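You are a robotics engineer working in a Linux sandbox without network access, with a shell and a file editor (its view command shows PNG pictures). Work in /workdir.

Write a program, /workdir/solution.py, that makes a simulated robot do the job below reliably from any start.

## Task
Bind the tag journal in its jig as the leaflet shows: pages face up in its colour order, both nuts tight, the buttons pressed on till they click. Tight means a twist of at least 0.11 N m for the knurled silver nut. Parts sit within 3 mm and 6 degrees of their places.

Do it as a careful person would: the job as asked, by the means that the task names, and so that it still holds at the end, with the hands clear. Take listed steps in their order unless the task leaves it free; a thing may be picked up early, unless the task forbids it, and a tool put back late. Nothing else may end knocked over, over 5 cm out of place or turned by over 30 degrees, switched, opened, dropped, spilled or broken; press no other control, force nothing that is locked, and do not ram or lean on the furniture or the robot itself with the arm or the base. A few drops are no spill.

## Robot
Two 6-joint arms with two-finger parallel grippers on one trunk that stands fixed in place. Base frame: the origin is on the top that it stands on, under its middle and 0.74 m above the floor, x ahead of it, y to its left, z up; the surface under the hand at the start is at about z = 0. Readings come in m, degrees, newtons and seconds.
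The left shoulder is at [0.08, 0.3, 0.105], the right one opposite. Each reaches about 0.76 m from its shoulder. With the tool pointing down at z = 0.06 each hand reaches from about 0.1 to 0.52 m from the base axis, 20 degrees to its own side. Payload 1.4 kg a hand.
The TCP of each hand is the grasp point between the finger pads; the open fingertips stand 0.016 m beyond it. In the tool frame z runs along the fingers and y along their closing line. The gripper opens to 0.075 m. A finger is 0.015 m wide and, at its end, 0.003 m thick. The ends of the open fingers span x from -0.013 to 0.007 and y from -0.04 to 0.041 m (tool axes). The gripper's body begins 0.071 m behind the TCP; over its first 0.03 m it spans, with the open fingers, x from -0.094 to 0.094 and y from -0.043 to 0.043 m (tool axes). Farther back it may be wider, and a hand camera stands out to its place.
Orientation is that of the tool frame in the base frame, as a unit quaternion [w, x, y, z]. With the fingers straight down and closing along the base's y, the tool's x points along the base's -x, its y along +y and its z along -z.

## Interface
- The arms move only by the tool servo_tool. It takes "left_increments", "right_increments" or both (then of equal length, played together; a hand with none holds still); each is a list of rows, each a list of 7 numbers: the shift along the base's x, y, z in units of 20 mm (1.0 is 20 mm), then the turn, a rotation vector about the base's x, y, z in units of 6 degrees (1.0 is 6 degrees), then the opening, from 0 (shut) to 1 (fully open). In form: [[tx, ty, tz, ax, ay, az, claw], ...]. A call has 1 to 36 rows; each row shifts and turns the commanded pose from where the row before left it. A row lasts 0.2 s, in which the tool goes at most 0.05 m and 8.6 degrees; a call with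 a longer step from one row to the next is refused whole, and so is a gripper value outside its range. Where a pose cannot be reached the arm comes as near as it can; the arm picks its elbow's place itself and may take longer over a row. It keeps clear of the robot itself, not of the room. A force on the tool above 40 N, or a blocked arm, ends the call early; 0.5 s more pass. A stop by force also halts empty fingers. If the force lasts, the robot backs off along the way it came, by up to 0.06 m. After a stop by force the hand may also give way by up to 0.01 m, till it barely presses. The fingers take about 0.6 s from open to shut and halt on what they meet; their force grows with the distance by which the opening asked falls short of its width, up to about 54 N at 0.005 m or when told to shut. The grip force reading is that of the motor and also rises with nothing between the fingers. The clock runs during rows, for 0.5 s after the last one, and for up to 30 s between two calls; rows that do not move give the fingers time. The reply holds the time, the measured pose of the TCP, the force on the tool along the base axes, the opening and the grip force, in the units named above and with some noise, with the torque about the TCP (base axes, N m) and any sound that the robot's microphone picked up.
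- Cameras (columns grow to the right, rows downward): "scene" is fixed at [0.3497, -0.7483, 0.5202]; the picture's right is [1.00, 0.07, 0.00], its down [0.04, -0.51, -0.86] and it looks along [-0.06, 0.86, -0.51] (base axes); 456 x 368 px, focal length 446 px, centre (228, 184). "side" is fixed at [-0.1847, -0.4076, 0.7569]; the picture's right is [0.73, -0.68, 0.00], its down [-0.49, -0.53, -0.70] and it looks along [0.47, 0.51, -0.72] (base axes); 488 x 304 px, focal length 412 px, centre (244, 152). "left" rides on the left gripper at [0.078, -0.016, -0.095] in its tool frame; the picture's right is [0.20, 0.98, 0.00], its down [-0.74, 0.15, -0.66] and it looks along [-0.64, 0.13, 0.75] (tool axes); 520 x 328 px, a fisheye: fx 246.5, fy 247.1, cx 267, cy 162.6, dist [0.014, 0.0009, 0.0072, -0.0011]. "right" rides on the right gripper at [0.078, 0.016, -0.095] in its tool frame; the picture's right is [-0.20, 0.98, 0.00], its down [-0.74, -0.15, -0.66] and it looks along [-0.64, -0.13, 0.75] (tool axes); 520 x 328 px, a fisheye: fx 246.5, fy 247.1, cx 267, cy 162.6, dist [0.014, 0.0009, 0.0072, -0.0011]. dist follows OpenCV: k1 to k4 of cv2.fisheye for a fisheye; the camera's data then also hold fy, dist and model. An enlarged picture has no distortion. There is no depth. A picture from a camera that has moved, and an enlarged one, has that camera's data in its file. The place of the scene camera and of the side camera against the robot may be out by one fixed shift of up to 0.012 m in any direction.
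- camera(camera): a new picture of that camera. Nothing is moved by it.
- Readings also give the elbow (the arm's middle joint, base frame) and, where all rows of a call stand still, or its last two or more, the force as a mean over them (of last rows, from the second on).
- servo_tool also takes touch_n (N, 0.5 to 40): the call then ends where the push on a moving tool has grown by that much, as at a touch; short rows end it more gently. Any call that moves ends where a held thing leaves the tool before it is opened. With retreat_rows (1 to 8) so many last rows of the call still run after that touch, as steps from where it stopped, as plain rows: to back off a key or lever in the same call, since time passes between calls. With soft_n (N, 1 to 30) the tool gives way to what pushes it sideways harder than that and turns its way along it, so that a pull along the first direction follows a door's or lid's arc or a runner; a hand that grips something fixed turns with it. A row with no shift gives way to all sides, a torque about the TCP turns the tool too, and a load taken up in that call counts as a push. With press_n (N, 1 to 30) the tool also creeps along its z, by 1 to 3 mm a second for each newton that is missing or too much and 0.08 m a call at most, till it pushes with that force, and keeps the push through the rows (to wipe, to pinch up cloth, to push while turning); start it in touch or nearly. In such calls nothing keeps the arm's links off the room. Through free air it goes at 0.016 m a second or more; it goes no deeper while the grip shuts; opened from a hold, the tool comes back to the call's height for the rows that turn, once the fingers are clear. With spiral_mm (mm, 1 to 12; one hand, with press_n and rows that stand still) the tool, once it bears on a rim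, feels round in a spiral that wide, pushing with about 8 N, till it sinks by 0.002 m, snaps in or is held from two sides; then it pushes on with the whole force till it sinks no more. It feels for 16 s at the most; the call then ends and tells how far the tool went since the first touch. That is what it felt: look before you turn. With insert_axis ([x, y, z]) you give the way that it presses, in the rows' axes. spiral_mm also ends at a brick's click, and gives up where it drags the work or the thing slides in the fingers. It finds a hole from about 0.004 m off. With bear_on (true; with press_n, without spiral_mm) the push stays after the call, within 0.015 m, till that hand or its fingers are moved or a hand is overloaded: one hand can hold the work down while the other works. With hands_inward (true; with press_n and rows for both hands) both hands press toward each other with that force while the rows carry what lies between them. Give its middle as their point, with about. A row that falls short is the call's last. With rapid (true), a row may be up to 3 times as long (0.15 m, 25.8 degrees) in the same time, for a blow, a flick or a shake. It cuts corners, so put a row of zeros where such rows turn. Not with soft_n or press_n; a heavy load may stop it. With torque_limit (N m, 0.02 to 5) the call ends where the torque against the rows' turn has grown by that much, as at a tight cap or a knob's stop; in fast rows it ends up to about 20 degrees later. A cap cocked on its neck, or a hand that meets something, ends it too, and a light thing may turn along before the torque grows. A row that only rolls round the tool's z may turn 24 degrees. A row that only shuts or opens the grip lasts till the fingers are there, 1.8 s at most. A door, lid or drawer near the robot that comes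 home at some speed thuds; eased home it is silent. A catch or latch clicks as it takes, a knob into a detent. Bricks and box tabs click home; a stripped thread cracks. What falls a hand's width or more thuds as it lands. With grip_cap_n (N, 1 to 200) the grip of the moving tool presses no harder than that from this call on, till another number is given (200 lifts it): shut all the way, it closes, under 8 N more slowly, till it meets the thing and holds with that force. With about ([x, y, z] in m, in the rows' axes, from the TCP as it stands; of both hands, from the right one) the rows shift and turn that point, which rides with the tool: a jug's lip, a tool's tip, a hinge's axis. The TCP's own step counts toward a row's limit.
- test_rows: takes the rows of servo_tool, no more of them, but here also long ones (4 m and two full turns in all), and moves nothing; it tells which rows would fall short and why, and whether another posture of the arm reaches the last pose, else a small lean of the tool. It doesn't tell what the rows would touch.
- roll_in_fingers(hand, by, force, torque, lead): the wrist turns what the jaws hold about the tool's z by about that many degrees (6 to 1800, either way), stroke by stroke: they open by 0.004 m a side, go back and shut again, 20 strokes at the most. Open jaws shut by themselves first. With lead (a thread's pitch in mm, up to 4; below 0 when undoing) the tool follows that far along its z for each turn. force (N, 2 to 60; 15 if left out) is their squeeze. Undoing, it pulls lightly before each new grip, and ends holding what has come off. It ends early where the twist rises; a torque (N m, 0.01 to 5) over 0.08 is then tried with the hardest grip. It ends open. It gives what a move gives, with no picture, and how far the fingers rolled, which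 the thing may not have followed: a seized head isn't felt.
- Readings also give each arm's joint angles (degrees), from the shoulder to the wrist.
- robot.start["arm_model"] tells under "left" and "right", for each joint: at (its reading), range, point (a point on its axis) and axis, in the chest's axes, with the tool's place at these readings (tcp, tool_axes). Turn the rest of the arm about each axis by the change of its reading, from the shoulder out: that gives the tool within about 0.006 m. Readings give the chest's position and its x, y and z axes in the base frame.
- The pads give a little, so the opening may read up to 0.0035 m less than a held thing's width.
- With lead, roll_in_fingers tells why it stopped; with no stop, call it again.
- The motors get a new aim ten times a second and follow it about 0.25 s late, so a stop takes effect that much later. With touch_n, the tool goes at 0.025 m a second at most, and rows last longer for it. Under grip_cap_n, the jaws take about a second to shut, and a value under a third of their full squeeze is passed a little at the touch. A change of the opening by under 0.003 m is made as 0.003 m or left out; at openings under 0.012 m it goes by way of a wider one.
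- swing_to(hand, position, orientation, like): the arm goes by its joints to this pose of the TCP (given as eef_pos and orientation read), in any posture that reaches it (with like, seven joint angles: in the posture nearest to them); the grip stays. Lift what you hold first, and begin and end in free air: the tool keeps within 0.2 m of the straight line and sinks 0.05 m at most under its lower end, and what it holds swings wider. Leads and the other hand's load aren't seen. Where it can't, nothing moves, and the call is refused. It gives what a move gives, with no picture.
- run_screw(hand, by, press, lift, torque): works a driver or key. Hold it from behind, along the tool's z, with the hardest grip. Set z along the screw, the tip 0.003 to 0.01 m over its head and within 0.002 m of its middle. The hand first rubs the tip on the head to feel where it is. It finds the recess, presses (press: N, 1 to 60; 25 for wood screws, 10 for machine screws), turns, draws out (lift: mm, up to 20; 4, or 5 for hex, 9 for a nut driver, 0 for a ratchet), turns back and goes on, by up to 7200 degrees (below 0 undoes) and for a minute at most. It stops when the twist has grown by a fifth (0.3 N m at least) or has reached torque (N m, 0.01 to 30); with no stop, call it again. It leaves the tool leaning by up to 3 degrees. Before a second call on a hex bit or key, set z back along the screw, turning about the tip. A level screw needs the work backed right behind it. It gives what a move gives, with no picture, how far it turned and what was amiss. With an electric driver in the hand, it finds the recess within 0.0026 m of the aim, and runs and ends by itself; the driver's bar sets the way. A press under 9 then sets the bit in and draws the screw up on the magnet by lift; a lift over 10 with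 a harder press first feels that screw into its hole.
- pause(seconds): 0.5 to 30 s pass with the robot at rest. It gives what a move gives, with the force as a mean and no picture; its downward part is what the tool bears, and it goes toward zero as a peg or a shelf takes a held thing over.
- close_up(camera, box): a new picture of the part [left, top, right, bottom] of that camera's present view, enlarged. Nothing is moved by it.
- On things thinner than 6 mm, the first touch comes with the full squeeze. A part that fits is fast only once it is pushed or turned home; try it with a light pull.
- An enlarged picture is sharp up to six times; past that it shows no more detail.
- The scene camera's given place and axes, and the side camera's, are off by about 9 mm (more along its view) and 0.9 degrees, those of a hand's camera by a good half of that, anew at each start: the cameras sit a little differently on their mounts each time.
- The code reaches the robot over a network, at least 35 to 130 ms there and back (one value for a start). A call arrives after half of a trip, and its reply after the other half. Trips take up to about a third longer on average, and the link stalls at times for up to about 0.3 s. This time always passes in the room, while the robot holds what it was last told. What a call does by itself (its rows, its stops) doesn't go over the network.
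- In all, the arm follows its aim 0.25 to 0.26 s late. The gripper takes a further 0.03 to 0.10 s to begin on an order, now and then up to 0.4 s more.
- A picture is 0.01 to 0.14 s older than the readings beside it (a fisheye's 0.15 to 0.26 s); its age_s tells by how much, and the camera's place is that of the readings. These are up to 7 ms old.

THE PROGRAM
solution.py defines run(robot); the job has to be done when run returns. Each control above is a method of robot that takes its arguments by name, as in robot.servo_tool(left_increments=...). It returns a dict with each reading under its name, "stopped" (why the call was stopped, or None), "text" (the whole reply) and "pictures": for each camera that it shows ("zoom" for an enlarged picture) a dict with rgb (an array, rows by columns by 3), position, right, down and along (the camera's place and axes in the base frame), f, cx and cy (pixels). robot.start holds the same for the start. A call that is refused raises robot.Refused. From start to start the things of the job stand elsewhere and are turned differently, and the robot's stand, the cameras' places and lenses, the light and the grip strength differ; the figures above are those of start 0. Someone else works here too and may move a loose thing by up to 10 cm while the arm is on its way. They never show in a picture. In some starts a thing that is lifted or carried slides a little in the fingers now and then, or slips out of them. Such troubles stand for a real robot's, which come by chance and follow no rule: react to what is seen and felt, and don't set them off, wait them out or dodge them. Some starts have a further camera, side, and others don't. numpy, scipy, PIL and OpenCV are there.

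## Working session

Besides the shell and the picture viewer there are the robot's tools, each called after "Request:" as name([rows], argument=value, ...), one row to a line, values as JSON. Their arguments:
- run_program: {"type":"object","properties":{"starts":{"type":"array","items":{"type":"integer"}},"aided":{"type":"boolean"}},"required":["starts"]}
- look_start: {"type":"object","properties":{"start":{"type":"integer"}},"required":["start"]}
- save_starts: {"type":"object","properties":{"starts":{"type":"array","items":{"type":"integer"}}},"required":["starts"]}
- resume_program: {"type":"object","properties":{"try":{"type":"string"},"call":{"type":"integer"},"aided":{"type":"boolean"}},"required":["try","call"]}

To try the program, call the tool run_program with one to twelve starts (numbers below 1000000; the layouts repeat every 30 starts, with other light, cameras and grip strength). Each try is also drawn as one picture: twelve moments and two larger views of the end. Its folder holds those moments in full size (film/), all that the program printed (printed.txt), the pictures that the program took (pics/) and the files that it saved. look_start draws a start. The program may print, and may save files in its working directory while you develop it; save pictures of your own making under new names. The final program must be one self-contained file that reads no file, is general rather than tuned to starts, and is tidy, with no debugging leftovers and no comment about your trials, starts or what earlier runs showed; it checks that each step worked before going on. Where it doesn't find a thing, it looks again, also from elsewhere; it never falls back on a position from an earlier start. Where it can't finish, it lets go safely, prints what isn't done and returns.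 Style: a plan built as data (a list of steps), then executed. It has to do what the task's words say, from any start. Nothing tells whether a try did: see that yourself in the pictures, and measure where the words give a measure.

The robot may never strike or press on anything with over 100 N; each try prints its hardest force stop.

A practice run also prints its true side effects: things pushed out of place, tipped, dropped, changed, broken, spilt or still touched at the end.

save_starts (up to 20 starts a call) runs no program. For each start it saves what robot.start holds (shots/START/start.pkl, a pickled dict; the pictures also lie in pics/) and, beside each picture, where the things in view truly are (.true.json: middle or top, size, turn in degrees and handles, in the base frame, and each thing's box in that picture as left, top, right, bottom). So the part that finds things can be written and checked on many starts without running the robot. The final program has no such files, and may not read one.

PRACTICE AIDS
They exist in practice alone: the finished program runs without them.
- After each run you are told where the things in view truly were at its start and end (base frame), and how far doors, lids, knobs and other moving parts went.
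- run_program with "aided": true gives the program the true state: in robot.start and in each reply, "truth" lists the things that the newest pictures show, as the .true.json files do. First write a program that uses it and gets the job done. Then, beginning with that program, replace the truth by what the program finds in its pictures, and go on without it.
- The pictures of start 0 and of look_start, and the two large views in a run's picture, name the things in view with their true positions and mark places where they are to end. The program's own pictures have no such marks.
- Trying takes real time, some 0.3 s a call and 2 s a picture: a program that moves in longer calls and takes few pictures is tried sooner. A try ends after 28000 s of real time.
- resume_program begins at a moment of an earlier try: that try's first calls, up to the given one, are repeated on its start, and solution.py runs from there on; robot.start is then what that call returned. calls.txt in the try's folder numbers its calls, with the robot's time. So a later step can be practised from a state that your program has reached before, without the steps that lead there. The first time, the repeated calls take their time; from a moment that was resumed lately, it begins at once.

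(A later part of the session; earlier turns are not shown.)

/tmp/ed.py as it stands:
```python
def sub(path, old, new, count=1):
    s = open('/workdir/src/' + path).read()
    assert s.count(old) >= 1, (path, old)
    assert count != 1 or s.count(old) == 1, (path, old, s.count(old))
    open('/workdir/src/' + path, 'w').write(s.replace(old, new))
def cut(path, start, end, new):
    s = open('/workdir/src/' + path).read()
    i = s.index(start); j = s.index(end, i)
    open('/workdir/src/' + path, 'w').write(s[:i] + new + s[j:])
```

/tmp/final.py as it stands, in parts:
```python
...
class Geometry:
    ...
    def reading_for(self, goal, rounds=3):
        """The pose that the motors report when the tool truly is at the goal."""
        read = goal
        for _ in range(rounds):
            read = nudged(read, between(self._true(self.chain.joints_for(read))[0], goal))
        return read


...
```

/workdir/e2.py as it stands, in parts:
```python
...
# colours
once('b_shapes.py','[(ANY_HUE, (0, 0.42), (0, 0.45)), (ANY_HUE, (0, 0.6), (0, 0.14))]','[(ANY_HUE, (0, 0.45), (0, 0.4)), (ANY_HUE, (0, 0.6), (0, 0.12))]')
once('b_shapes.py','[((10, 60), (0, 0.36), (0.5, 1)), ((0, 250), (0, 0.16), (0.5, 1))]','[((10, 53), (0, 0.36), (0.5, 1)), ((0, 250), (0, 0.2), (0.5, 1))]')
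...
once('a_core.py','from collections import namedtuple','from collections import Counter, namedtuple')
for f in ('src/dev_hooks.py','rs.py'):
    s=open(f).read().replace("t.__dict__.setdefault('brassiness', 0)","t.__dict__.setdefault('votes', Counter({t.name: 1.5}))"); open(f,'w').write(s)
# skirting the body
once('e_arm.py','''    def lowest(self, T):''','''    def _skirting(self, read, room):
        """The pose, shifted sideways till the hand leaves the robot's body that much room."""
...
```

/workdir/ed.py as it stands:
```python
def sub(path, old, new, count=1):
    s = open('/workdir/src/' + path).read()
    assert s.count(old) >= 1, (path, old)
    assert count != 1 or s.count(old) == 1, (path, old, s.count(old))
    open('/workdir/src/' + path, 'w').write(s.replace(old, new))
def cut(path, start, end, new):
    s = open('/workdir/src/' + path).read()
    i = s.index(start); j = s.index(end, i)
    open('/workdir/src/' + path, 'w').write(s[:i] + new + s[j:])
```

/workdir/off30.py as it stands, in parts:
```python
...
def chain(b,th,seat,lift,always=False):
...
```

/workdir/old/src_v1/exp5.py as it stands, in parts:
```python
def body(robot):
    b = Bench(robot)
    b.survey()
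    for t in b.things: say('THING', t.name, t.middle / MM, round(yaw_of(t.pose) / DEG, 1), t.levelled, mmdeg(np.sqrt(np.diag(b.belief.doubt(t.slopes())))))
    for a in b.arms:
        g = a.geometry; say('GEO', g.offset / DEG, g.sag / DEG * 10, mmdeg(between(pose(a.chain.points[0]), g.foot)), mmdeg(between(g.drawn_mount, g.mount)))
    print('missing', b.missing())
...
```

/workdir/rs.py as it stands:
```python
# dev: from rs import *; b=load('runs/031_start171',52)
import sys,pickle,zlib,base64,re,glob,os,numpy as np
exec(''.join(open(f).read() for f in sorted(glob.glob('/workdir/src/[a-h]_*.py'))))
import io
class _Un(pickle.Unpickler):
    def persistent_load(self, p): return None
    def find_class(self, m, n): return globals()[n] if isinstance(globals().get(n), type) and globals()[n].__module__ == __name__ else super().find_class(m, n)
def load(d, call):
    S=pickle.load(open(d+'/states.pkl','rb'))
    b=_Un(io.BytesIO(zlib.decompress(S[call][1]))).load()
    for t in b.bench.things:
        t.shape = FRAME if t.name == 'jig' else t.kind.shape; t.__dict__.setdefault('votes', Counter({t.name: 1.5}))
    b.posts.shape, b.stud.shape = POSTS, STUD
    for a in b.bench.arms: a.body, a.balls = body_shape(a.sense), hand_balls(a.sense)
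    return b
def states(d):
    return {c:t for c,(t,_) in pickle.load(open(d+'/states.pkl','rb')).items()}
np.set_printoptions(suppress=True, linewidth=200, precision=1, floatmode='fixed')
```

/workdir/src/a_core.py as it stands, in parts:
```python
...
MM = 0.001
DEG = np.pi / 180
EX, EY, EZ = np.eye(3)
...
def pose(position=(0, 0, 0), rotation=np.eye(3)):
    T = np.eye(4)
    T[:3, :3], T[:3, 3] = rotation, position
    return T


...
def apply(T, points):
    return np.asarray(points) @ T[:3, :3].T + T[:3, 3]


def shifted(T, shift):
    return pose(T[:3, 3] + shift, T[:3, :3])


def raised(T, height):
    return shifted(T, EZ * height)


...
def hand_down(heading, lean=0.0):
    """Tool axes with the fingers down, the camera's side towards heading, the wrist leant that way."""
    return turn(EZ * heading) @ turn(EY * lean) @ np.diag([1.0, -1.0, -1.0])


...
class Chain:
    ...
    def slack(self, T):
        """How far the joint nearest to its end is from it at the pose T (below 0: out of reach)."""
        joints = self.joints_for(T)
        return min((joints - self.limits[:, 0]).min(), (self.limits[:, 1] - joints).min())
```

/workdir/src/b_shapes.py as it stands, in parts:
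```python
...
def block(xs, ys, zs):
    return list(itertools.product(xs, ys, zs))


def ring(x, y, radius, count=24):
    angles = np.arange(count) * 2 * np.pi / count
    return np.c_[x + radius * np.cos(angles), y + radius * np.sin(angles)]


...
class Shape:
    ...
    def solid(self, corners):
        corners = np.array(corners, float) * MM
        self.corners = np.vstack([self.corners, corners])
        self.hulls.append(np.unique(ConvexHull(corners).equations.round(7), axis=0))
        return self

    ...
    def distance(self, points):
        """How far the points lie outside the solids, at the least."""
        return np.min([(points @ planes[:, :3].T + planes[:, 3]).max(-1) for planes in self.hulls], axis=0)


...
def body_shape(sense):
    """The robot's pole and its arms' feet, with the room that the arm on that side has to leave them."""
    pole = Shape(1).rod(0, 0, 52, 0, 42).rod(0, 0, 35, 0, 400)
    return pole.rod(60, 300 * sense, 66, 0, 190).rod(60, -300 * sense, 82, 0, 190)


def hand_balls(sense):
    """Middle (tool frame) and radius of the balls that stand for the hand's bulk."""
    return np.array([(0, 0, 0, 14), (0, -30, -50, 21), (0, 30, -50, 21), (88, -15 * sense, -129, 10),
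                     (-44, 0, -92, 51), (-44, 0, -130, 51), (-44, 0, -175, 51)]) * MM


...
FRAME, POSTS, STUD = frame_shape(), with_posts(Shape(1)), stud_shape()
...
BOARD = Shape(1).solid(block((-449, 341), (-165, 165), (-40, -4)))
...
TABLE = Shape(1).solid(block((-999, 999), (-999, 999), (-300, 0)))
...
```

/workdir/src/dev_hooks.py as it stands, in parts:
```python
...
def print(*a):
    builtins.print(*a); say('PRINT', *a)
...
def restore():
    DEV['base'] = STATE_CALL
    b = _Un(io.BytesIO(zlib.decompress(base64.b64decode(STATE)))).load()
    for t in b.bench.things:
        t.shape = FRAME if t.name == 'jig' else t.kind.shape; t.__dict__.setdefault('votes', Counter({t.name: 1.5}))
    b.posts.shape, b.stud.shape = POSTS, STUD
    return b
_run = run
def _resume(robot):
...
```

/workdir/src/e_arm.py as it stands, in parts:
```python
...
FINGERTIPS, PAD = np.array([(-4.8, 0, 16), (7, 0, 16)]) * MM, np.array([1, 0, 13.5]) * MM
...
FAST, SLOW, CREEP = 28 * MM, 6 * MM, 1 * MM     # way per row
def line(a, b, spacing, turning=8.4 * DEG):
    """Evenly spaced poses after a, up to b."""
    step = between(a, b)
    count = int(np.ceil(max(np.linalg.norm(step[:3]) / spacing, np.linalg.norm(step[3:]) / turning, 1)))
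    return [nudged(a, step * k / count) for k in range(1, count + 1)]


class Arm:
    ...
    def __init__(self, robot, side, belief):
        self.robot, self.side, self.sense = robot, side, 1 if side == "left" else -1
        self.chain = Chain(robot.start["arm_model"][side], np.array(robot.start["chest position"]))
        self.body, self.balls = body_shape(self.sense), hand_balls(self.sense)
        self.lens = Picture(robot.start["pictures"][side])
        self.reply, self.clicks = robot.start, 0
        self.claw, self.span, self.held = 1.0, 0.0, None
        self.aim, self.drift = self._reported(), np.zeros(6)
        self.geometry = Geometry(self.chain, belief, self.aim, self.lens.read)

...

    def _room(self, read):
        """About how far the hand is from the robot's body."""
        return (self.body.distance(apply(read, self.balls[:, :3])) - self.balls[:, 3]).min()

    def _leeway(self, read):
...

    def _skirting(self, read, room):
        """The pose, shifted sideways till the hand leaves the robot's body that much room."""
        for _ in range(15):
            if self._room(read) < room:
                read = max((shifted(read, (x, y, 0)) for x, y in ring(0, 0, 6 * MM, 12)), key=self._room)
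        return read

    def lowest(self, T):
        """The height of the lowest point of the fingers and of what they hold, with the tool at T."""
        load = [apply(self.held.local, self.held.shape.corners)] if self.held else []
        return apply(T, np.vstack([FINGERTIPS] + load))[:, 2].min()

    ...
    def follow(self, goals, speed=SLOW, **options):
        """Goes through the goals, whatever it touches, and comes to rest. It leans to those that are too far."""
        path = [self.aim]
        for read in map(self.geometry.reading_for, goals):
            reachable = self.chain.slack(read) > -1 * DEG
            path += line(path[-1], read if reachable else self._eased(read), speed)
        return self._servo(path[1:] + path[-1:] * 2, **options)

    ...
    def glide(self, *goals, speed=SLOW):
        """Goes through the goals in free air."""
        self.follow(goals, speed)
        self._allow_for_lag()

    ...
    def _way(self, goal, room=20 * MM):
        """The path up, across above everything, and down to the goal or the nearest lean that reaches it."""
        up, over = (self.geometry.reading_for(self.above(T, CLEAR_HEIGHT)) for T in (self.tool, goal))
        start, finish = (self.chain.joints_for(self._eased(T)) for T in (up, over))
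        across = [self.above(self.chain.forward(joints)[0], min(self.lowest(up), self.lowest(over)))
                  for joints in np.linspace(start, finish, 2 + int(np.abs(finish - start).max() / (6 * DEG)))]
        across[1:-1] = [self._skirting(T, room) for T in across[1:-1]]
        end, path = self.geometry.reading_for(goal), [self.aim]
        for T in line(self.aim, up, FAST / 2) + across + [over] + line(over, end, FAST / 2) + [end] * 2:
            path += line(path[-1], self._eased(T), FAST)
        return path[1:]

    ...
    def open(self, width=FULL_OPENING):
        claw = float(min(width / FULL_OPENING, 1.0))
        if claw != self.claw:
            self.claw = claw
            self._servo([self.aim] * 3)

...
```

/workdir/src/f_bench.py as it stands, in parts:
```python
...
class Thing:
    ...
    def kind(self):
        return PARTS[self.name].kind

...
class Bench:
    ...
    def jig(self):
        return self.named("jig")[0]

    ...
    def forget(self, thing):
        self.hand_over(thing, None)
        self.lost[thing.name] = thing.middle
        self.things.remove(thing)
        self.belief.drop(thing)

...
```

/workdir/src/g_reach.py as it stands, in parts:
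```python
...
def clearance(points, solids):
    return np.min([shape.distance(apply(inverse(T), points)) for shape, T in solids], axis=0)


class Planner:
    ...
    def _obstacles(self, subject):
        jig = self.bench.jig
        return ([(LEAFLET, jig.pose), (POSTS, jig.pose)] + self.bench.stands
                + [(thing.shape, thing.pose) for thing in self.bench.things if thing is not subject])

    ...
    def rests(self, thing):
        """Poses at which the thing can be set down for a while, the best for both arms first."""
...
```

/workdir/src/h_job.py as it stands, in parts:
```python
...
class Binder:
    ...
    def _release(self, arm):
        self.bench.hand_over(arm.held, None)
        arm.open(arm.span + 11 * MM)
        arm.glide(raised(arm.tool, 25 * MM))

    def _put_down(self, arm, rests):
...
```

```bash
cd /workdir && cat >> ed.py <<'E'
def once(f, old, new):
    s = open('/workdir/src/' + f).read()
    if new in s and (old not in s or old in new): return
    sub(f, old, new)
E
cat > e3.py <<'E'
from ed import *
once('h_job.py','''            if arm.lost_hold:
                self.bench.forget(arm.held)
            if arm.held:
                self._put_down(arm, self.planner.rests(arm.held))
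            elif arm.claw == 0:''','''            if arm.held and not arm.lost_hold:
                with suppress(Trouble):
                    self._put_down(arm, self.planner.rests(arm.held))
            if arm.lost_hold:
                self.bench.forget(arm.held)
            if arm.held:
                arm.glide(raised(arm.tool, -self.planner.way_down(arm)))
                self._release(arm)
            elif arm.claw == 0:''')
once('g_reach.py','''    def _cost(self, arm, T, thing, width, spare, lift):''','''    def _solids(self, subject):
        return self._obstacles(subject) + [(TABLE, np.eye(4)), (BOARD, self.bench.jig.pose)]

    def _cost(self, arm, T, thing, width, spare, lift):''')
once('g_reach.py','''        solids = self._obstacles(thing) + [(TABLE, np.eye(4)), (BOARD, self.bench.jig.pose)]
        crowding = (1 - clearance(apply(raised(T, 4 * MM), points), solids) / room).clip(0).max()
''','''        crowding = (1 - clearance(apply(raised(T, 4 * MM), points), self._solids(thing)) / room).clip(0).max()
''')
once('g_reach.py','''    def _free_places(self, thing):''','''    def way_down(self, arm):
        """How far the hand can go straight down till its load or its fingers meet something."""
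        thing = arm.held
        points = np.vstack([thing.corners, apply(thing.pose, thing.kind.face), apply(arm.tool, FINGERTIPS)])
        return next(depth for depth in itertools.count(0, MM)
                    if clearance(points - depth * EZ, self._solids(thing)).min() < MM)

    def _free_places(self, thing):''')
E
python e3.py && cat > off62.py <<'E'
from rs import *
import time
b=load('runs/034_start197',589); rng=np.random.default_rng(1)
def rand(arm,near):
    while 1:
        T=pose((rng.uniform(-.05,.45),rng.uniform(-.5,.5),rng.uniform(.03,.08)),hand_down(rng.uniform(0,6.3),rng.normal(0,.25)))
        if min(arm.slack(T),arm.slack(raised(T,.03)))>6*DEG and (not near or arm._room(T)<.04): return T
res=[];t0=time.time()
for k in range(300):
    arm=b.bench.arms[k%2]; A,Z=rand(arm,k%4<2),rand(arm,k%4>=2)
    arm.geometry.follow(arm.geometry.reading_for(A)); arm.aim=arm.geometry.read; r=[]
    for room in (-1,.02,.035):
        way=arm._way(Z,room); R=[arm._room(T)/MM for T in way]
        r+=[min(R),len(way),min(arm.chain.slack(T) for T in way)/DEG]
        if room==.02 and min(R)<-6: print(arm.side,A[:3,3]/MM,Z[:3,3]/MM,' '.join(f'{x:.0f}' for x in R))
    res.append(r)
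res=np.array(res); print((res[:,0::3]<-6).sum(0),(res[:,0::3]<0).sum(0),res[:,1::3].mean(0),(res[:,2::3]<-1).sum(0),time.time()-t0)
E
python off62.py
```

```text
right [394.0   2.8  33.9] [-46.3 -64.5  44.2] 216 216 216 216 216 216 198 181 162 155 136 119 103 84 65 48 26 21 18 23 14 11 12 -16 -42 -68 -75 -49 -21 5 22 8 3 10 24 21 24 23 23 23 19 12 12 12 12
right [ 65.4 138.4  40.7] [-10.3 -94.4  67.7] 13 13 13 13 11 11 20 20 22 22 22 23 6 -4 -6 -1 -1 3 -1 -19 -28 -20 -1 20 26 21 22 23 23 23 23 23 23 23
left [ -0.8 168.6  60.6] [148.1 -71.7  45.8] 27 27 27 27 25 25 24 24 21 25 19 21 11 13 24 -2 -27 -29 -5 22 18 22 22 25 42 58 58 58 58 58 58 58 58
left [-46.0 123.5  54.4] [115.1 -29.8  45.9] 28 28 27 27 27 20 23 24 10 1 2 9 -12 -29 -39 -50 -26 -11 3 17 -4 -22 -21 -1 22 18 20 10 6 6 6 5 5 5 5 5
right [-30.3 134.7  52.3] [  62.4 -161.6   41.0] 33 33 33 33 33 23 23 20 21 17 22 20 22 -5 -31 -29 -3 23 22 22 21 41 59 47 29 29 29 27 26 26 26 26 26
right [  14.3 -476.4   47.1] [-35.2 115.0  52.0] 30 30 30 30 30 39 45 55 66 71 79 85 88 98 98 97 94 92 93 94 93 92 90 93 94 95 94 96 99 102 104 105 109 115 119 123 125 131 138 144 149 139 121 104 86 68 49 31 24 -2 -26 -34 -11 12 23 19 19 20 20 20 20 20 20
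right [83.2 65.7 73.0] [-39.7 -84.2  78.6] 9 9 9 17 24 24 22 20 21 23 25 22 13 -2 -14 -19 -14 -1 14 14 21 21 25 22 7 7 7 7 7 7
right [ -39.1 -108.9   74.7] [ 80.7 174.3  30.8] 32 32 32 22 24 21 22 14 13 21 4 -7 -17 -33 -25 -3 22 25 25 25 34 35 28 21 21 18 14 13 13 13 13 13
right [217.2  64.7  59.4] [-34.1 152.3  54.5] 97 97 99 99 98 98 95 89 83 77 70 63 56 49 43 39 34 29 25 22 21 21 -2 -23 -24 -3 20 21 22 21 22 19 19 19 20 20 20 20 20
right [128.7 161.1  39.1] [ -36.9 -180.0   77.1] 13 13 13 13 18 18 28 41 32 24 22 21 21 22 19 7 -0 1 3 -19 -38 -23 -1 21 23 25 44 55 65 53 41 18 18 18 18 18 18
[21 10 10] [52 12 12] [37.9 38.0 38.7] [0 0 1] 63.27962803840637
```

```bash
cd /workdir && cat > e4.py <<'E'
from ed import *
once('e_arm.py','''        self.body, self.balls = body_shape(self.sense), hand_balls(self.sense)
''','''        self.body, self.fence, self.balls = body_shape(self.sense), fence_shape(self.sense), hand_balls(self.sense)
''')
once('e_arm.py','''    def _room(self, read):
        """About how far the hand is from the robot's body."""
        return (self.body.distance(apply(read, self.balls[:, :3])) - self.balls[:, 3]).min()
''','''    def _room(self, read, shape=None):
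        """About how far the hand is from the shape, or else from the robot's body."""
        return ((shape or self.body).distance(apply(read, self.balls[:, :3])) - self.balls[:, 3]).min()
''')
s=open('src/e_arm.py').read()
if 'def _skirting(self, path, room)' not in s:
    cut('e_arm.py','    def _skirting(self, read, room):','    def lowest(self, T):','''    def _skirting(self, path, room):
        """The path, bent sideways between its ends so that the hand keeps that much room from the fence."""
        for _ in range(20):
            close = [i for i in range(1, len(path) - 1) if self._room(path[i], self.fence) < room]
            for i in close:
                aside = [shifted(path[i], (x, y, 0)) for x, y in ring(0, 0, 7 * MM, 12)]
                path[i] = max(aside, key=lambda T: self._room(T, self.fence))
            if not close:
                break
            path = path[:1] + [T for a, b in zip(path, path[1:]) for T in line(a, b, 2 * FAST)]
        return path

''')
once('e_arm.py','''        across[1:-1] = [self._skirting(T, room) for T in across[1:-1]]
''','''        across = self._skirting(across, room)
''')
once('b_shapes.py','''def hand_balls(sense):''','''def fence_shape(sense):
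    """The body, walled off on the arm's far side, so that a way round it never wraps the arm about the pole."""
    return body_shape(sense).solid(block((-300, 20), (0, -300 * sense), (0, 999)))


def hand_balls(sense):''')
s=open('rs.py').read()
s=s.replace("a.body, a.balls = body_shape(a.sense), hand_balls(a.sense)\n","a.body, a.balls, a.fence = body_shape(a.sense), hand_balls(a.sense), fence_shape(a.sense)\n"); open('rs.py','w').write(s)
s=open('src/dev_hooks.py').read()
if 'fence' not in s: open('src/dev_hooks.py','w').write(s.replace("    b.posts.shape, b.stud.shape = POSTS, STUD\n","    b.posts.shape, b.stud.shape = POSTS, STUD\n    for a in b.bench.arms: a.fence = fence_shape(a.sense)\n"))
E
python e4.py && python off62.py
```

```text
right [394.0   2.8  33.9] [-46.3 -64.5  44.2] 216 216 216 216 216 216 198 181 162 155 136 119 103 84 65 48 34 21 25 24 26 7 1 -4 -25 -47 -60 -68 -75 -53 -35 -19 -4 0 3 5 23 23 23 20 23 18 20 21 23 23 22 23 23 23 19 12 12 12 12
left [ -11.6 -101.9   67.0] [245.7 -18.0  35.7] 20 19 19 19 -5 -22 -28 -31 -26 -18 -10 -3 -3 -9 -2 -1 -2 3 15 27 40 54 78 81 84 76 86 91 91 101 111 120 129 145 145 145 145 145 145 145 145 145
right [ 65.4 138.4  40.7] [-10.3 -94.4  67.7] 13 13 13 13 11 11 30 37 40 33 31 22 27 4 -13 -29 -42 -54 -64 -68 -61 -50 -46 -35 -19 -3 -3 -4 -3 1 21 26 26 22 20 25 23 23 23 23 23 23 23
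left [ -0.8 168.6  60.6] [148.1 -71.7  45.8] 27 27 27 27 24 22 23 25 22 22 22 18 21 24 20 25 20 22 22 24 22 24 12 3 -4 -7 -6 -8 -7 -4 -6 -3 -23 -40 -22 -1 8 19 21 21 20 29 41 58 58 58 58 58 58 58 58
right [-30.3 134.7  52.3] [  62.4 -161.6   41.0] 33 33 33 33 33 36 39 42 50 54 57 59 59 71 72 58 45 32 23 10 0 -20 -32 -19 1 -11 -17 -14 -13 -9 3 22 21 26 25 21 25 21 41 59 47 29 29 29 27 26 26 26 26 26
right [  14.3 -476.4   47.1] [-35.2 115.0  52.0] 30 30 30 30 30 39 45 55 66 71 79 85 88 98 98 97 94 92 93 94 93 92 90 93 94 95 94 96 99 102 104 105 109 115 119 123 125 131 138 144 149 139 121 104 86 68 49 31 22 23 19 21 23 23 13 2 -8 -29 -23 -23 -25 -25 -25 -4 16 19 19 20 20 20 20 20 20
left [ 36.8 -94.5  62.0] [ 258.7 -113.0   48.9] 21 21 21 21 8 -4 -16 -27 -18 -9 -3 -2 0 7 13 21 22 11 3 -1 -3 -20 -20 -3 -9 -2 22 22 21 20 25 23 24 26 43 62 69 74 79 84 89 94 100 106 111 118 124 133 133 132 132 132 132 132 132
left [290.0 207.6  74.4] [-24.2 -77.2  40.8] 137 137 137 137 137 137 137 137 139 141 143 140 136 131 127 124 120 117 115 114 112 112 111 112 112 114 116 118 121 125 127 121 116 110 104 98 93 93 92 83 74 64 55 46 39 34 30 33 30 33 35 37 33 34 36 36 37 29 18 9 -0 -9 -12 -15 -10 -3 -2 -1 -0 -0 0 0 1 1 1 1
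right [ -39.1 -108.9   74.7] [ 80.7 174.3  30.8] 32 32 32 24 24 23 26 23 24 26 25 11 8 4 0 -3 -16 -30 -41 -42 -60 -71 -62 -50 -37 -21 -4 17 31 43 60 42 36 32 28 24 20 21 21 18 14 13 13 13 13 13
right [217.2  64.7  59.4] [-34.1 152.3  54.5] 97 97 99 99 98 98 95 89 83 77 70 63 56 49 47 47 50 49 51 50 48 35 29 22 23 23 -1 -7 -7 -2 -1 -3 2 10 7 9 13 19 19 19 20 20 20 20 20
left [-24.8 -95.7  59.0] [267.3 446.5  42.9] 14 13 13 13 7 4 -3 -17 -26 -1 11 -6 -20 -35 -3 -15 -18 -21 -3 6 17 21 22 12 -3 -9 -11 -3 -3 -2 -15 -27 -18 -2 3 9 22 23 24 24 24 25 27 37 51 67 81 97 111 126 139 154 166 167 183 199 211 207 201 197 196 195 192 190 185 181 175 173 171 170 167 162 155 151 149 148 144 141 141 141 141 141 140 140 140 140
right [128.7 161.1  39.1] [ -36.9 -180.0   77.1] 13 13 13 13 18 18 27 42 53 39 16 8 -1 -20 -40 -58 -67 -68 -59 -43 -39 -38 -39 -36 -16 -4 10 24 22 22 21 26 44 55 65 53 41 18 18 18 18 18 18
left [183.2 210.6  70.1] [ -42.5 -101.7   50.9] 23 24 24 24 29 34 39 44 49 54 59 62 66 69 72 75 78 79 78 78 77 77 78 78 79 80 81 83 84 85 84 79 74 67 59 52 45 39 33 27 24 21 22 25 24 24 30 31 30 36 34 39 43 41 44 41 36 30 16 2 -13 -27 -40 -52 -61 -58 -50 -41 -48 -28 -26 -22 -16 -10 -3 -3 -7 -9 -9 -7 -4 -18 -29 -39 -37 -37 -35 -29 -17 -3 5 25 46 46 47 47 47 47 47 47
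[21 13 13] [52 16 17] [37.9 39.2 40.6] [0 0 2] 70.84801173210144
```

```bash
cd /workdir && cat > e5.py <<'E'
from ed import *
def rd(f): return open('src/'+f).read()
once('e_arm.py','''        self.body, self.fence, self.balls = body_shape(self.sense), fence_shape(self.sense), hand_balls(self.sense)
''','''        self.body, self.balls = body_shape(self.sense), hand_balls(self.sense)
''')
once('e_arm.py','''    def _room(self, read, shape=None):
        """About how far the hand is from the shape, or else from the robot's body."""
        return ((shape or self.body).distance(apply(read, self.balls[:, :3])) - self.balls[:, 3]).min()
''','''    def _room(self, read):
        """About how far the hand is from the robot's body."""
        return (self.body.distance(apply(read, self.balls[:, :3])) - self.balls[:, 3]).min()
''')
cut('e_arm.py','    def _skirting(self, path, room):','    def lowest(self, T):','''    def _skirting(self, path, room):
        """The path, bowed sideways as little as is needed to leave the robot's body that much room."""
        shares, best = np.sqrt(1 - np.linspace(-1, 1, len(path)) ** 2), (-np.inf, path)
        for x, y in np.vstack([(0, 0)] + [ring(0, 0, size * MM, 12) for size in (25, 50, 80, 120)]):
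            if best[0] < room:
                bowed = [shifted(T, share * np.array([x, y, 0])) for T, share in zip(path, shares)]
                best = max(best, (min(map(self._room, bowed[1:-1]), default=room), bowed), key=lambda entry: entry[0])
        return best[1]

''')
if 'def fence_shape' in rd('b_shapes.py'): cut('b_shapes.py','def fence_shape(sense):','def hand_balls(sense):','')
s=open('rs.py').read()
s=s.replace("a.body, a.balls, a.fence = body_shape(a.sense), hand_balls(a.sense), fence_shape(a.sense)\n","a.body, a.balls = body_shape(a.sense), hand_balls(a.sense)\n"); open('rs.py','w').write(s)
s=rd('dev_hooks.py').replace("    for a in b.bench.arms: a.fence = fence_shape(a.sense)\n",""); open('src/dev_hooks.py','w').write(s)
E
python e5.py && grep -c fence src/*.py rs.py; python off62.py
```

```text
src/a_core.py:0
src/b_shapes.py:0
src/c_vision.py:0
src/d_belief.py:0
src/dev_hooks.py:0
src/dev_rec.py:0
src/e_arm.py:0
src/f_bench.py:0
src/g_reach.py:0
src/h_job.py:0
src/state.py:0
src/test_small.py:0
src/test_survey.py:0
rs.py:0
right [ -39.1 -108.9   74.7] [ 80.7 174.3  30.8] 32 32 32 24 18 17 21 27 21 8 -1 -3 -3 -3 -2 -21 -24 -2 4 14 25 38 51 64 56 41 27 12 10 12 21 21 18 14 13 13 13 13 13
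[21  1  1] [52  4  4] [37.9 38.0 38.8] [0 0 0] 54.66877269744873
```

```bash
cd /workdir && cp -r src old/src_035a; ./tr.py 034:151 -g 'STEP press|SINKS cream b|WAY cream b|PRINT|obs . stud' -w 170 | tail -75 | awk 'NR<22 || /SINKS|WAY|PRINT/'; ./tr.py 034:199 -g 'STEP thread the brass|brass bar (True|False) from|PRINT|WAY brass' -w 170
```

```text
[860] STEP press on the teal button
[875] obs r stud True q92 sh1.00 chi7 [0.1 2.9 0.4 -1.2 0.0 -0.0] at [346.5 -226.9 49.1] 
[877] obs r stud None
[879] obs r stud None
[881] obs r stud None
[890] STEP press on the cream button
[890] WAY cream button [354.9 -502.9 14.1] [0.0 -0.0 57.0] right cost 4 z [-0.0 0.0 -57.0] x [-0.7 -0.7] op 48 
[904] obs r stud True q78 sh1.00 chi0 [-0.0 -0.1 1.1 -0.2 -0.3 0.0] at [345.5 -264.0 50.3] 
[906] obs r stud None
[908] obs r stud None
[910] obs r stud None
[915] SINKS cream button False from [0.7 0.5 3.6] to [0.2 -1.4 -4.3]
[917] obs r stud True q89 sh1.00 chi3 [0.2 0.2 1.9 -0.6 -0.2 0.0] at [345.6 -263.6 50.0] 
[919] obs r stud None
[921] obs r stud None
[923] obs r stud None
[929] SINKS cream button False from [0.2 -0.2 4.1] to [0.3 -1.9 -5.3]
[931] obs r stud True q85 sh1.00 chi0 [0.2 -0.1 0.9 0.0 -0.1 0.0] at [345.8 -263.4 50.0] 
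[933] obs r stud None
[935] obs r stud None
[937] obs r stud None
[942] SINKS cream button False from [0.3 -0.3 3.1] to [-0.5 -0.5 -5.0]
[956] SINKS cream button False from [-0.3 0.3 2.8] to [0.1 -1.8 -5.3]
[967] SINKS cream button False from [-0.8 -0.3 3.7] to [-0.9 -0.2 0.0]
[980] SINKS cream button False from [-0.3 -0.2 3.5] to [-0.1 -0.8 -4.6]
[991] SINKS cream button False from [-0.5 0.4 3.3] to [0.4 -0.4 -0.6]
[1004] SINKS cream button False from [-0.2 -0.0 3.7] to [0.6 -0.7 -5.3]
[1014] SINKS cream button False from [-0.6 0.4 2.1] to [-0.0 -0.5 0.4]
[1025] SINKS cream button False from [-0.1 0.4 4.1] to [-0.0 -0.8 -0.3]
[1026] PRINT press on the cream button: the cream button does not go on
[1036] WAY cream button [150.4 0.1 5.2] [0.0 -0.0 57.0] right cost 5 z [-0.0 0.0 -57.0] x [-0.9 0.3] op 48 
[1061] SINKS cream button False from [-0.7 0.5 2.7] to [0.3 -0.8 -4.8]
[1072] SINKS cream button True from [0.5 -0.3 3.5] to [-0.0 -0.1 -3.8]
[1085] PRINT The journal is bound.
[487] STEP thread the brass bar on the posts
[487] WAY brass bar [228.4 -183.4 18.8] [-0.0 -0.0 57.0] right cost 27 z [0.1 5.0 -56.8] x [-0.0 -1.0] op 74 
[510] SINKS brass bar True from [0.6 0.3 4.1] to [-0.2 -0.5 -3.8]
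[570] PRINT thread the brass bar on the posts: the brass bar sticks on the posts
[580] WAY brass bar [150.3 0.5 2.1] [0.0 -0.0 57.0] right cost 27 z [-4.3 2.5 -56.8] x [0.9 -0.5] op 74 
[602] SINKS brass bar True from [0.2 -0.4 3.7] to [-0.3 -0.7 -4.1]
[969] PRINT The journal is bound.
```

```bash
cd /workdir; ./tr.py 034:151 903..932 -w 190; ./tr.py 034:151 1056..1082 -w 190 | grep -v obs
```

```text
[903] servo r 26 tool [339.6 -243.5 88.4] lag [-1.0 -1.4 0.7] F [2 1 1] Mz -0.03 op 28.4 51.4
[904] obs r cream button True q100 sh0.99 chi0 [-0.0 -0.0 0.2 -0.5 0.1 0.4] at [1.0 -0.2 17.6] 
[904] obs r red cover True q100 sh0.40 chi1 [-0.3 -0.2 -0.2 -0.3 0.1 0.2] at [348.4 -171.6 44.2] T[1,6,3] y-91 t2
[904] obs r stud True q78 sh1.00 chi0 [-0.0 -0.1 1.1 -0.2 -0.3 0.0] at [345.5 -264.0 50.3] 
[905] servo r 6 tool [344.2 -262.4 82.9] lag [-0.9 -0.1 -0.0] F [-1 1 0] Mz -0.05 op 28.4 51.0
[906] obs r cream button True q100 sh0.99 chi0 [-0.1 -0.1 0.3 -0.3 0.1 0.3] at [1.0 -0.1 17.6] 
[906] obs r red cover True q97 sh0.30 chi13 [0.4 -1.7 0.2 0.1 0.0 -0.1] at [348.5 -172.0 44.1] T[1,6,3] y-91 t2
[906] obs r stud None
[907] servo r 7 tool [345.0 -262.7 79.1] lag [-0.1 0.1 0.6] F [-1 1 1] Mz -0.05 op 28.4 51.0
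[908] obs r cream button True q100 sh0.99 chi0 [-0.0 -0.0 0.1 -0.2 0.1 0.3] at [1.0 -0.1 17.5] 
[908] obs r red cover True q97 sh0.29 chi3 [0.2 -0.7 0.0 -0.0 0.0 -0.1] at [348.5 -172.2 44.0] T[1,7,3] y-91 t2
[908] obs r stud None
[909] servo r 5 tool [345.8 -262.1 76.8] lag [0.7 0.9 0.4] F [-2 1 0] Mz -0.05 op 28.4 51.1
[910] obs r cream button True q100 sh0.99 chi0 [-0.0 -0.0 0.1 -0.3 0.1 0.2] at [1.0 -0.1 17.5] 
[910] obs r red cover True q98 sh0.28 chi3 [0.3 -0.6 0.3 -0.0 -0.0 -0.0] at [348.6 -172.3 44.0] T[1,7,3] y-91 t2
[910] obs r stud None
[911] servo r 5 tool [344.9 -263.4 75.0] lag [-0.0 -0.6 0.9] F [1 0 1] Mz -0.01 op 28.4 51.4
[912] servo r 5 tool [345.9 -263.2 72.0] lag [0.8 -0.5 0.4] F [-3 -2 -1] Mz 0.03 op 28.4 51.3
[913] servo r 5 tool [345.2 -263.3 69.9] lag [0.5 -0.6 0.8] F [3 1 3] Mz 0.01 op 28.4 50.8
[914] servo r 5 tool [345.3 -264.7 69.3] lag [0.7 -2.2 2.8] F [3 2 9] Mz 0.01 op 28.4 50.7
[915] servo r 5 tool [345.4 -264.5 69.1] lag [0.8 -2.9 5.1] F [3 1 11] Mz -0.01 op 28.4 51.4
[915] SINKS cream button False from [0.7 0.5 3.6] to [0.2 -1.4 -4.3]
[916] servo r 10 tool [343.1 -243.0 86.1] lag [2.2 -0.5 0.7] F [-3 -2 -1] Mz 0.04 op 28.4 50.8
[917] obs r cream button True q99 sh0.99 chi0 [0.0 -0.1 0.0 -0.3 0.1 0.2] at [1.0 -0.1 17.5] 
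[917] obs r red cover True q96 sh0.39 chi4 [-0.5 0.5 -0.1 -0.0 0.1 0.3] at [348.4 -172.2 44.1] T[1,7,3] y-90 t2
[917] obs r stud True q89 sh1.00 chi3 [0.2 0.2 1.9 -0.6 -0.2 0.0] at [345.6 -263.6 50.0] 
[918] servo r 6 tool [344.3 -263.0 81.5] lag [-1.0 -0.9 -1.0] F [3 2 1] Mz -0.07 op 28.4 51.5
[919] obs r cream button True q100 sh0.99 chi0 [0.0 -0.0 0.1 -0.1 0.1 0.2] at [1.0 -0.1 17.5] 
[919] obs r red cover True q97 sh0.29 chi4 [0.6 -0.8 0.4 -0.0 -0.1 0.1] at [348.5 -172.3 44.1] T[1,7,3] y-90 t2
[919] obs r stud None
[920] servo r 6 tool [344.3 -262.6 80.1] lag [-1.1 -0.3 1.6] F [2 1 2] Mz -0.04 op 28.4 51.3
[921] obs r cream button True q100 sh0.99 chi0 [-0.0 0.0 0.0 -0.1 0.1 0.2] at [1.0 -0.1 17.4] 
[921] obs r red cover True q98 sh0.29 chi1 [-0.1 -0.2 -0.1 -0.0 0.0 0.0] at [348.4 -172.4 44.0] T[1,7,3] y-90 t2
[921] obs r stud None
[922] servo r 5 tool [345.5 -262.7 77.5] lag [0.2 -0.4 1.1] F [0 1 1] Mz 0.01 op 28.4 50.9
[923] obs r cream button True q100 sh0.99 chi0 [-0.0 -0.1 0.1 -0.2 0.1 0.2] at [1.0 -0.1 17.4] 
[923] obs r red cover True q97 sh0.28 chi2 [0.2 -0.5 0.0 0.0 -0.0 0.0] at [348.5 -172.4 44.0] T[1,7,3] y-90 t2
[923] obs r stud None
[924] servo r 5 tool [345.2 -262.4 75.3] lag [-0.0 -0.1 0.9] F [0 0 1] Mz -0.03 op 28.4 51.0
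[925] servo r 5 tool [345.4 -263.4 73.3] lag [0.1 -1.1 1.4] F [1 1 4] Mz -0.03 op 28.4 51.0
[926] servo r 5 tool [345.6 -262.9 69.9] lag [0.3 -1.2 0.5] F [0 0 2] Mz 0.02 op 28.4 51.1
[927] servo r 5 tool [345.6 -262.6 68.9] lag [0.4 -1.2 2.0] F [3 1 8] Mz -0.03 op 28.4 51.5
[928] servo r 5 tool [345.7 -263.1 68.5] lag [0.7 -1.8 4.1] F [1 1 10] Mz 0.0 op 28.4 51.3
[929] servo r 5 tool [345.6 -264.3 68.1] lag [0.8 -3.4 6.2] F [1 2 16] Mz 0.06 op 28.4 50.8
[929] SINKS cream button False from [0.2 -0.2 4.1] to [0.3 -1.9 -5.3]
[930] servo r 10 tool [343.5 -242.0 84.9] lag [2.3 -0.3 -0.5] F [-2 -2 -1] Mz 0.04 op 28.4 51.0
[931] obs r cream button True q100 sh0.99 chi0 [0.0 -0.0 -0.0 -0.2 -0.0 0.1] at [1.0 -0.1 17.5] 
[931] obs r red cover True q97 sh0.40 chi4 [-0.5 0.3 -0.0 -0.0 0.1 0.3] at [348.3 -172.4 44.0] T[1,7,3] y-90 t2
[931] obs r stud True q85 sh1.00 chi0 [0.2 -0.1 0.9 0.0 -0.1 0.0] at [345.8 -263.4 50.0] 
[932] servo r 6 tool [345.3 -262.6 83.3] lag [-1.4 -0.7 0.9] F [3 2 1] Mz -0.05 op 28.4 51.7
[1057] servo r 5 tool [345.7 -262.3 75.8] lag [0.1 0.4 1.2] F [1 0 1] Mz 0.0 op 28.6 50.7
[1058] servo r 5 tool [345.4 -262.8 73.7] lag [-0.2 0.0 1.6] F [2 1 1] Mz -0.03 op 28.6 51.0
[1059] servo r 5 tool [345.7 -263.2 71.9] lag [0.0 -0.5 2.3] F [0 0 2] Mz -0.03 op 28.6 50.8
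[1060] servo r 5 tool [346.0 -263.4 70.1] lag [0.4 -1.0 3.0] F [0 1 5] Mz -0.04 op 28.6 51.0
[1061] servo r 5 tool [345.8 -263.4 69.6] lag [0.5 -1.5 5.0] F [2 2 11] Mz 0.02 op 28.6 50.9
[1061] SINKS cream button False from [-0.7 0.5 2.7] to [0.3 -0.8 -4.8]
[1062] servo r 10 tool [343.1 -241.9 88.3] lag [0.5 -0.4 1.9] F [-2 -1 -1] Mz 0.05 op 28.6 51.1
[1064] servo r 6 tool [346.2 -262.0 84.3] lag [0.7 -0.4 0.8] F [-1 0 0] Mz -0.06 op 28.6 51.0
[1066] servo r 7 tool [345.7 -262.5 80.8] lag [0.2 -0.7 1.4] F [0 1 2] Mz -0.04 op 28.4 50.8
[1068] servo r 5 tool [346.1 -262.2 77.6] lag [0.6 -0.2 0.3] F [-1 0 2] Mz -0.03 op 28.4 51.2
[1070] servo r 5 tool [345.3 -261.8 74.0] lag [-0.2 -0.1 -0.9] F [3 0 1] Mz 0.0 op 28.4 51.0
[1071] servo r 5 tool [345.5 -262.6 71.9] lag [-0.1 -0.7 -0.5] F [1 0 2] Mz 0.0 op 28.4 51.0
[1072] servo r 5 tool [345.4 -262.1 70.4] lag [-0.2 -0.5 0.5] F [0 0 2] Mz 0.05 op 28.4 50.9
[1072] SINKS cream button True from [0.5 -0.3 3.5] to [-0.0 -0.1 -3.8]
[1073] servo r 5 tool [345.7 -262.5 70.0] lag [0.1 -0.9 2.1] F [-4 -1 4] Mz 0.05 op 28.4 50.8
[1074] servo r 5 tool [345.6 -263.3 69.4] lag [0.1 -1.8 3.5] F [2 2 11] Mz 0.01 op 28.4 50.8
[1075] servo r 5 tool [345.6 -263.3 68.9] lag [0.1 -2.5 5.0] F [-3 0 13] Mz 0.02 op 28.4 50.8
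[1076] servo r 5 tool [345.6 -263.5 68.6] lag [0.2 -3.3 6.7] F [-2 3 16] Mz -0.04 op 28.4 50.6
[1077] servo r 5 tool [345.1 -263.0 67.1] lag [-0.3 -3.6 7.2] F [-2 2 22] Mz 0.01 op 28.6 50.7 heard: snap
[1078] servo r 5 tool [345.5 -263.4 68.8] lag [0.0 -1.1 0.6] F [-2 0 4] Mz -0.04 op 28.6 50.7
[1079] servo r 3 tool [345.4 -263.5 69.2] lag [-0.1 -1.2 1.0] F [1 1 1] Mz 0.01 op 39.6 0.1
[1080] servo r 7 tool [346.1 -263.1 93.3] lag [0.6 0.4 -0.8] F [0 0 -3] Mz 0.01 op 39.6 0.1
[1080] STATE 1080 (23, 'press on the cream button')
[1080] STEP take the hands away
[1081] servo l 7 tool [269.4 457.7 124.5] lag [-0.3 -0.2 0.4] F [1 0 0] Mz -0.04 op 66.4 0.1
[1082] servo r 7 tool [346.4 -263.0 97.0] lag [0.3 0.1 -1.1] F [1 0 -2] Mz -0.05 op 39.6 0.1
```

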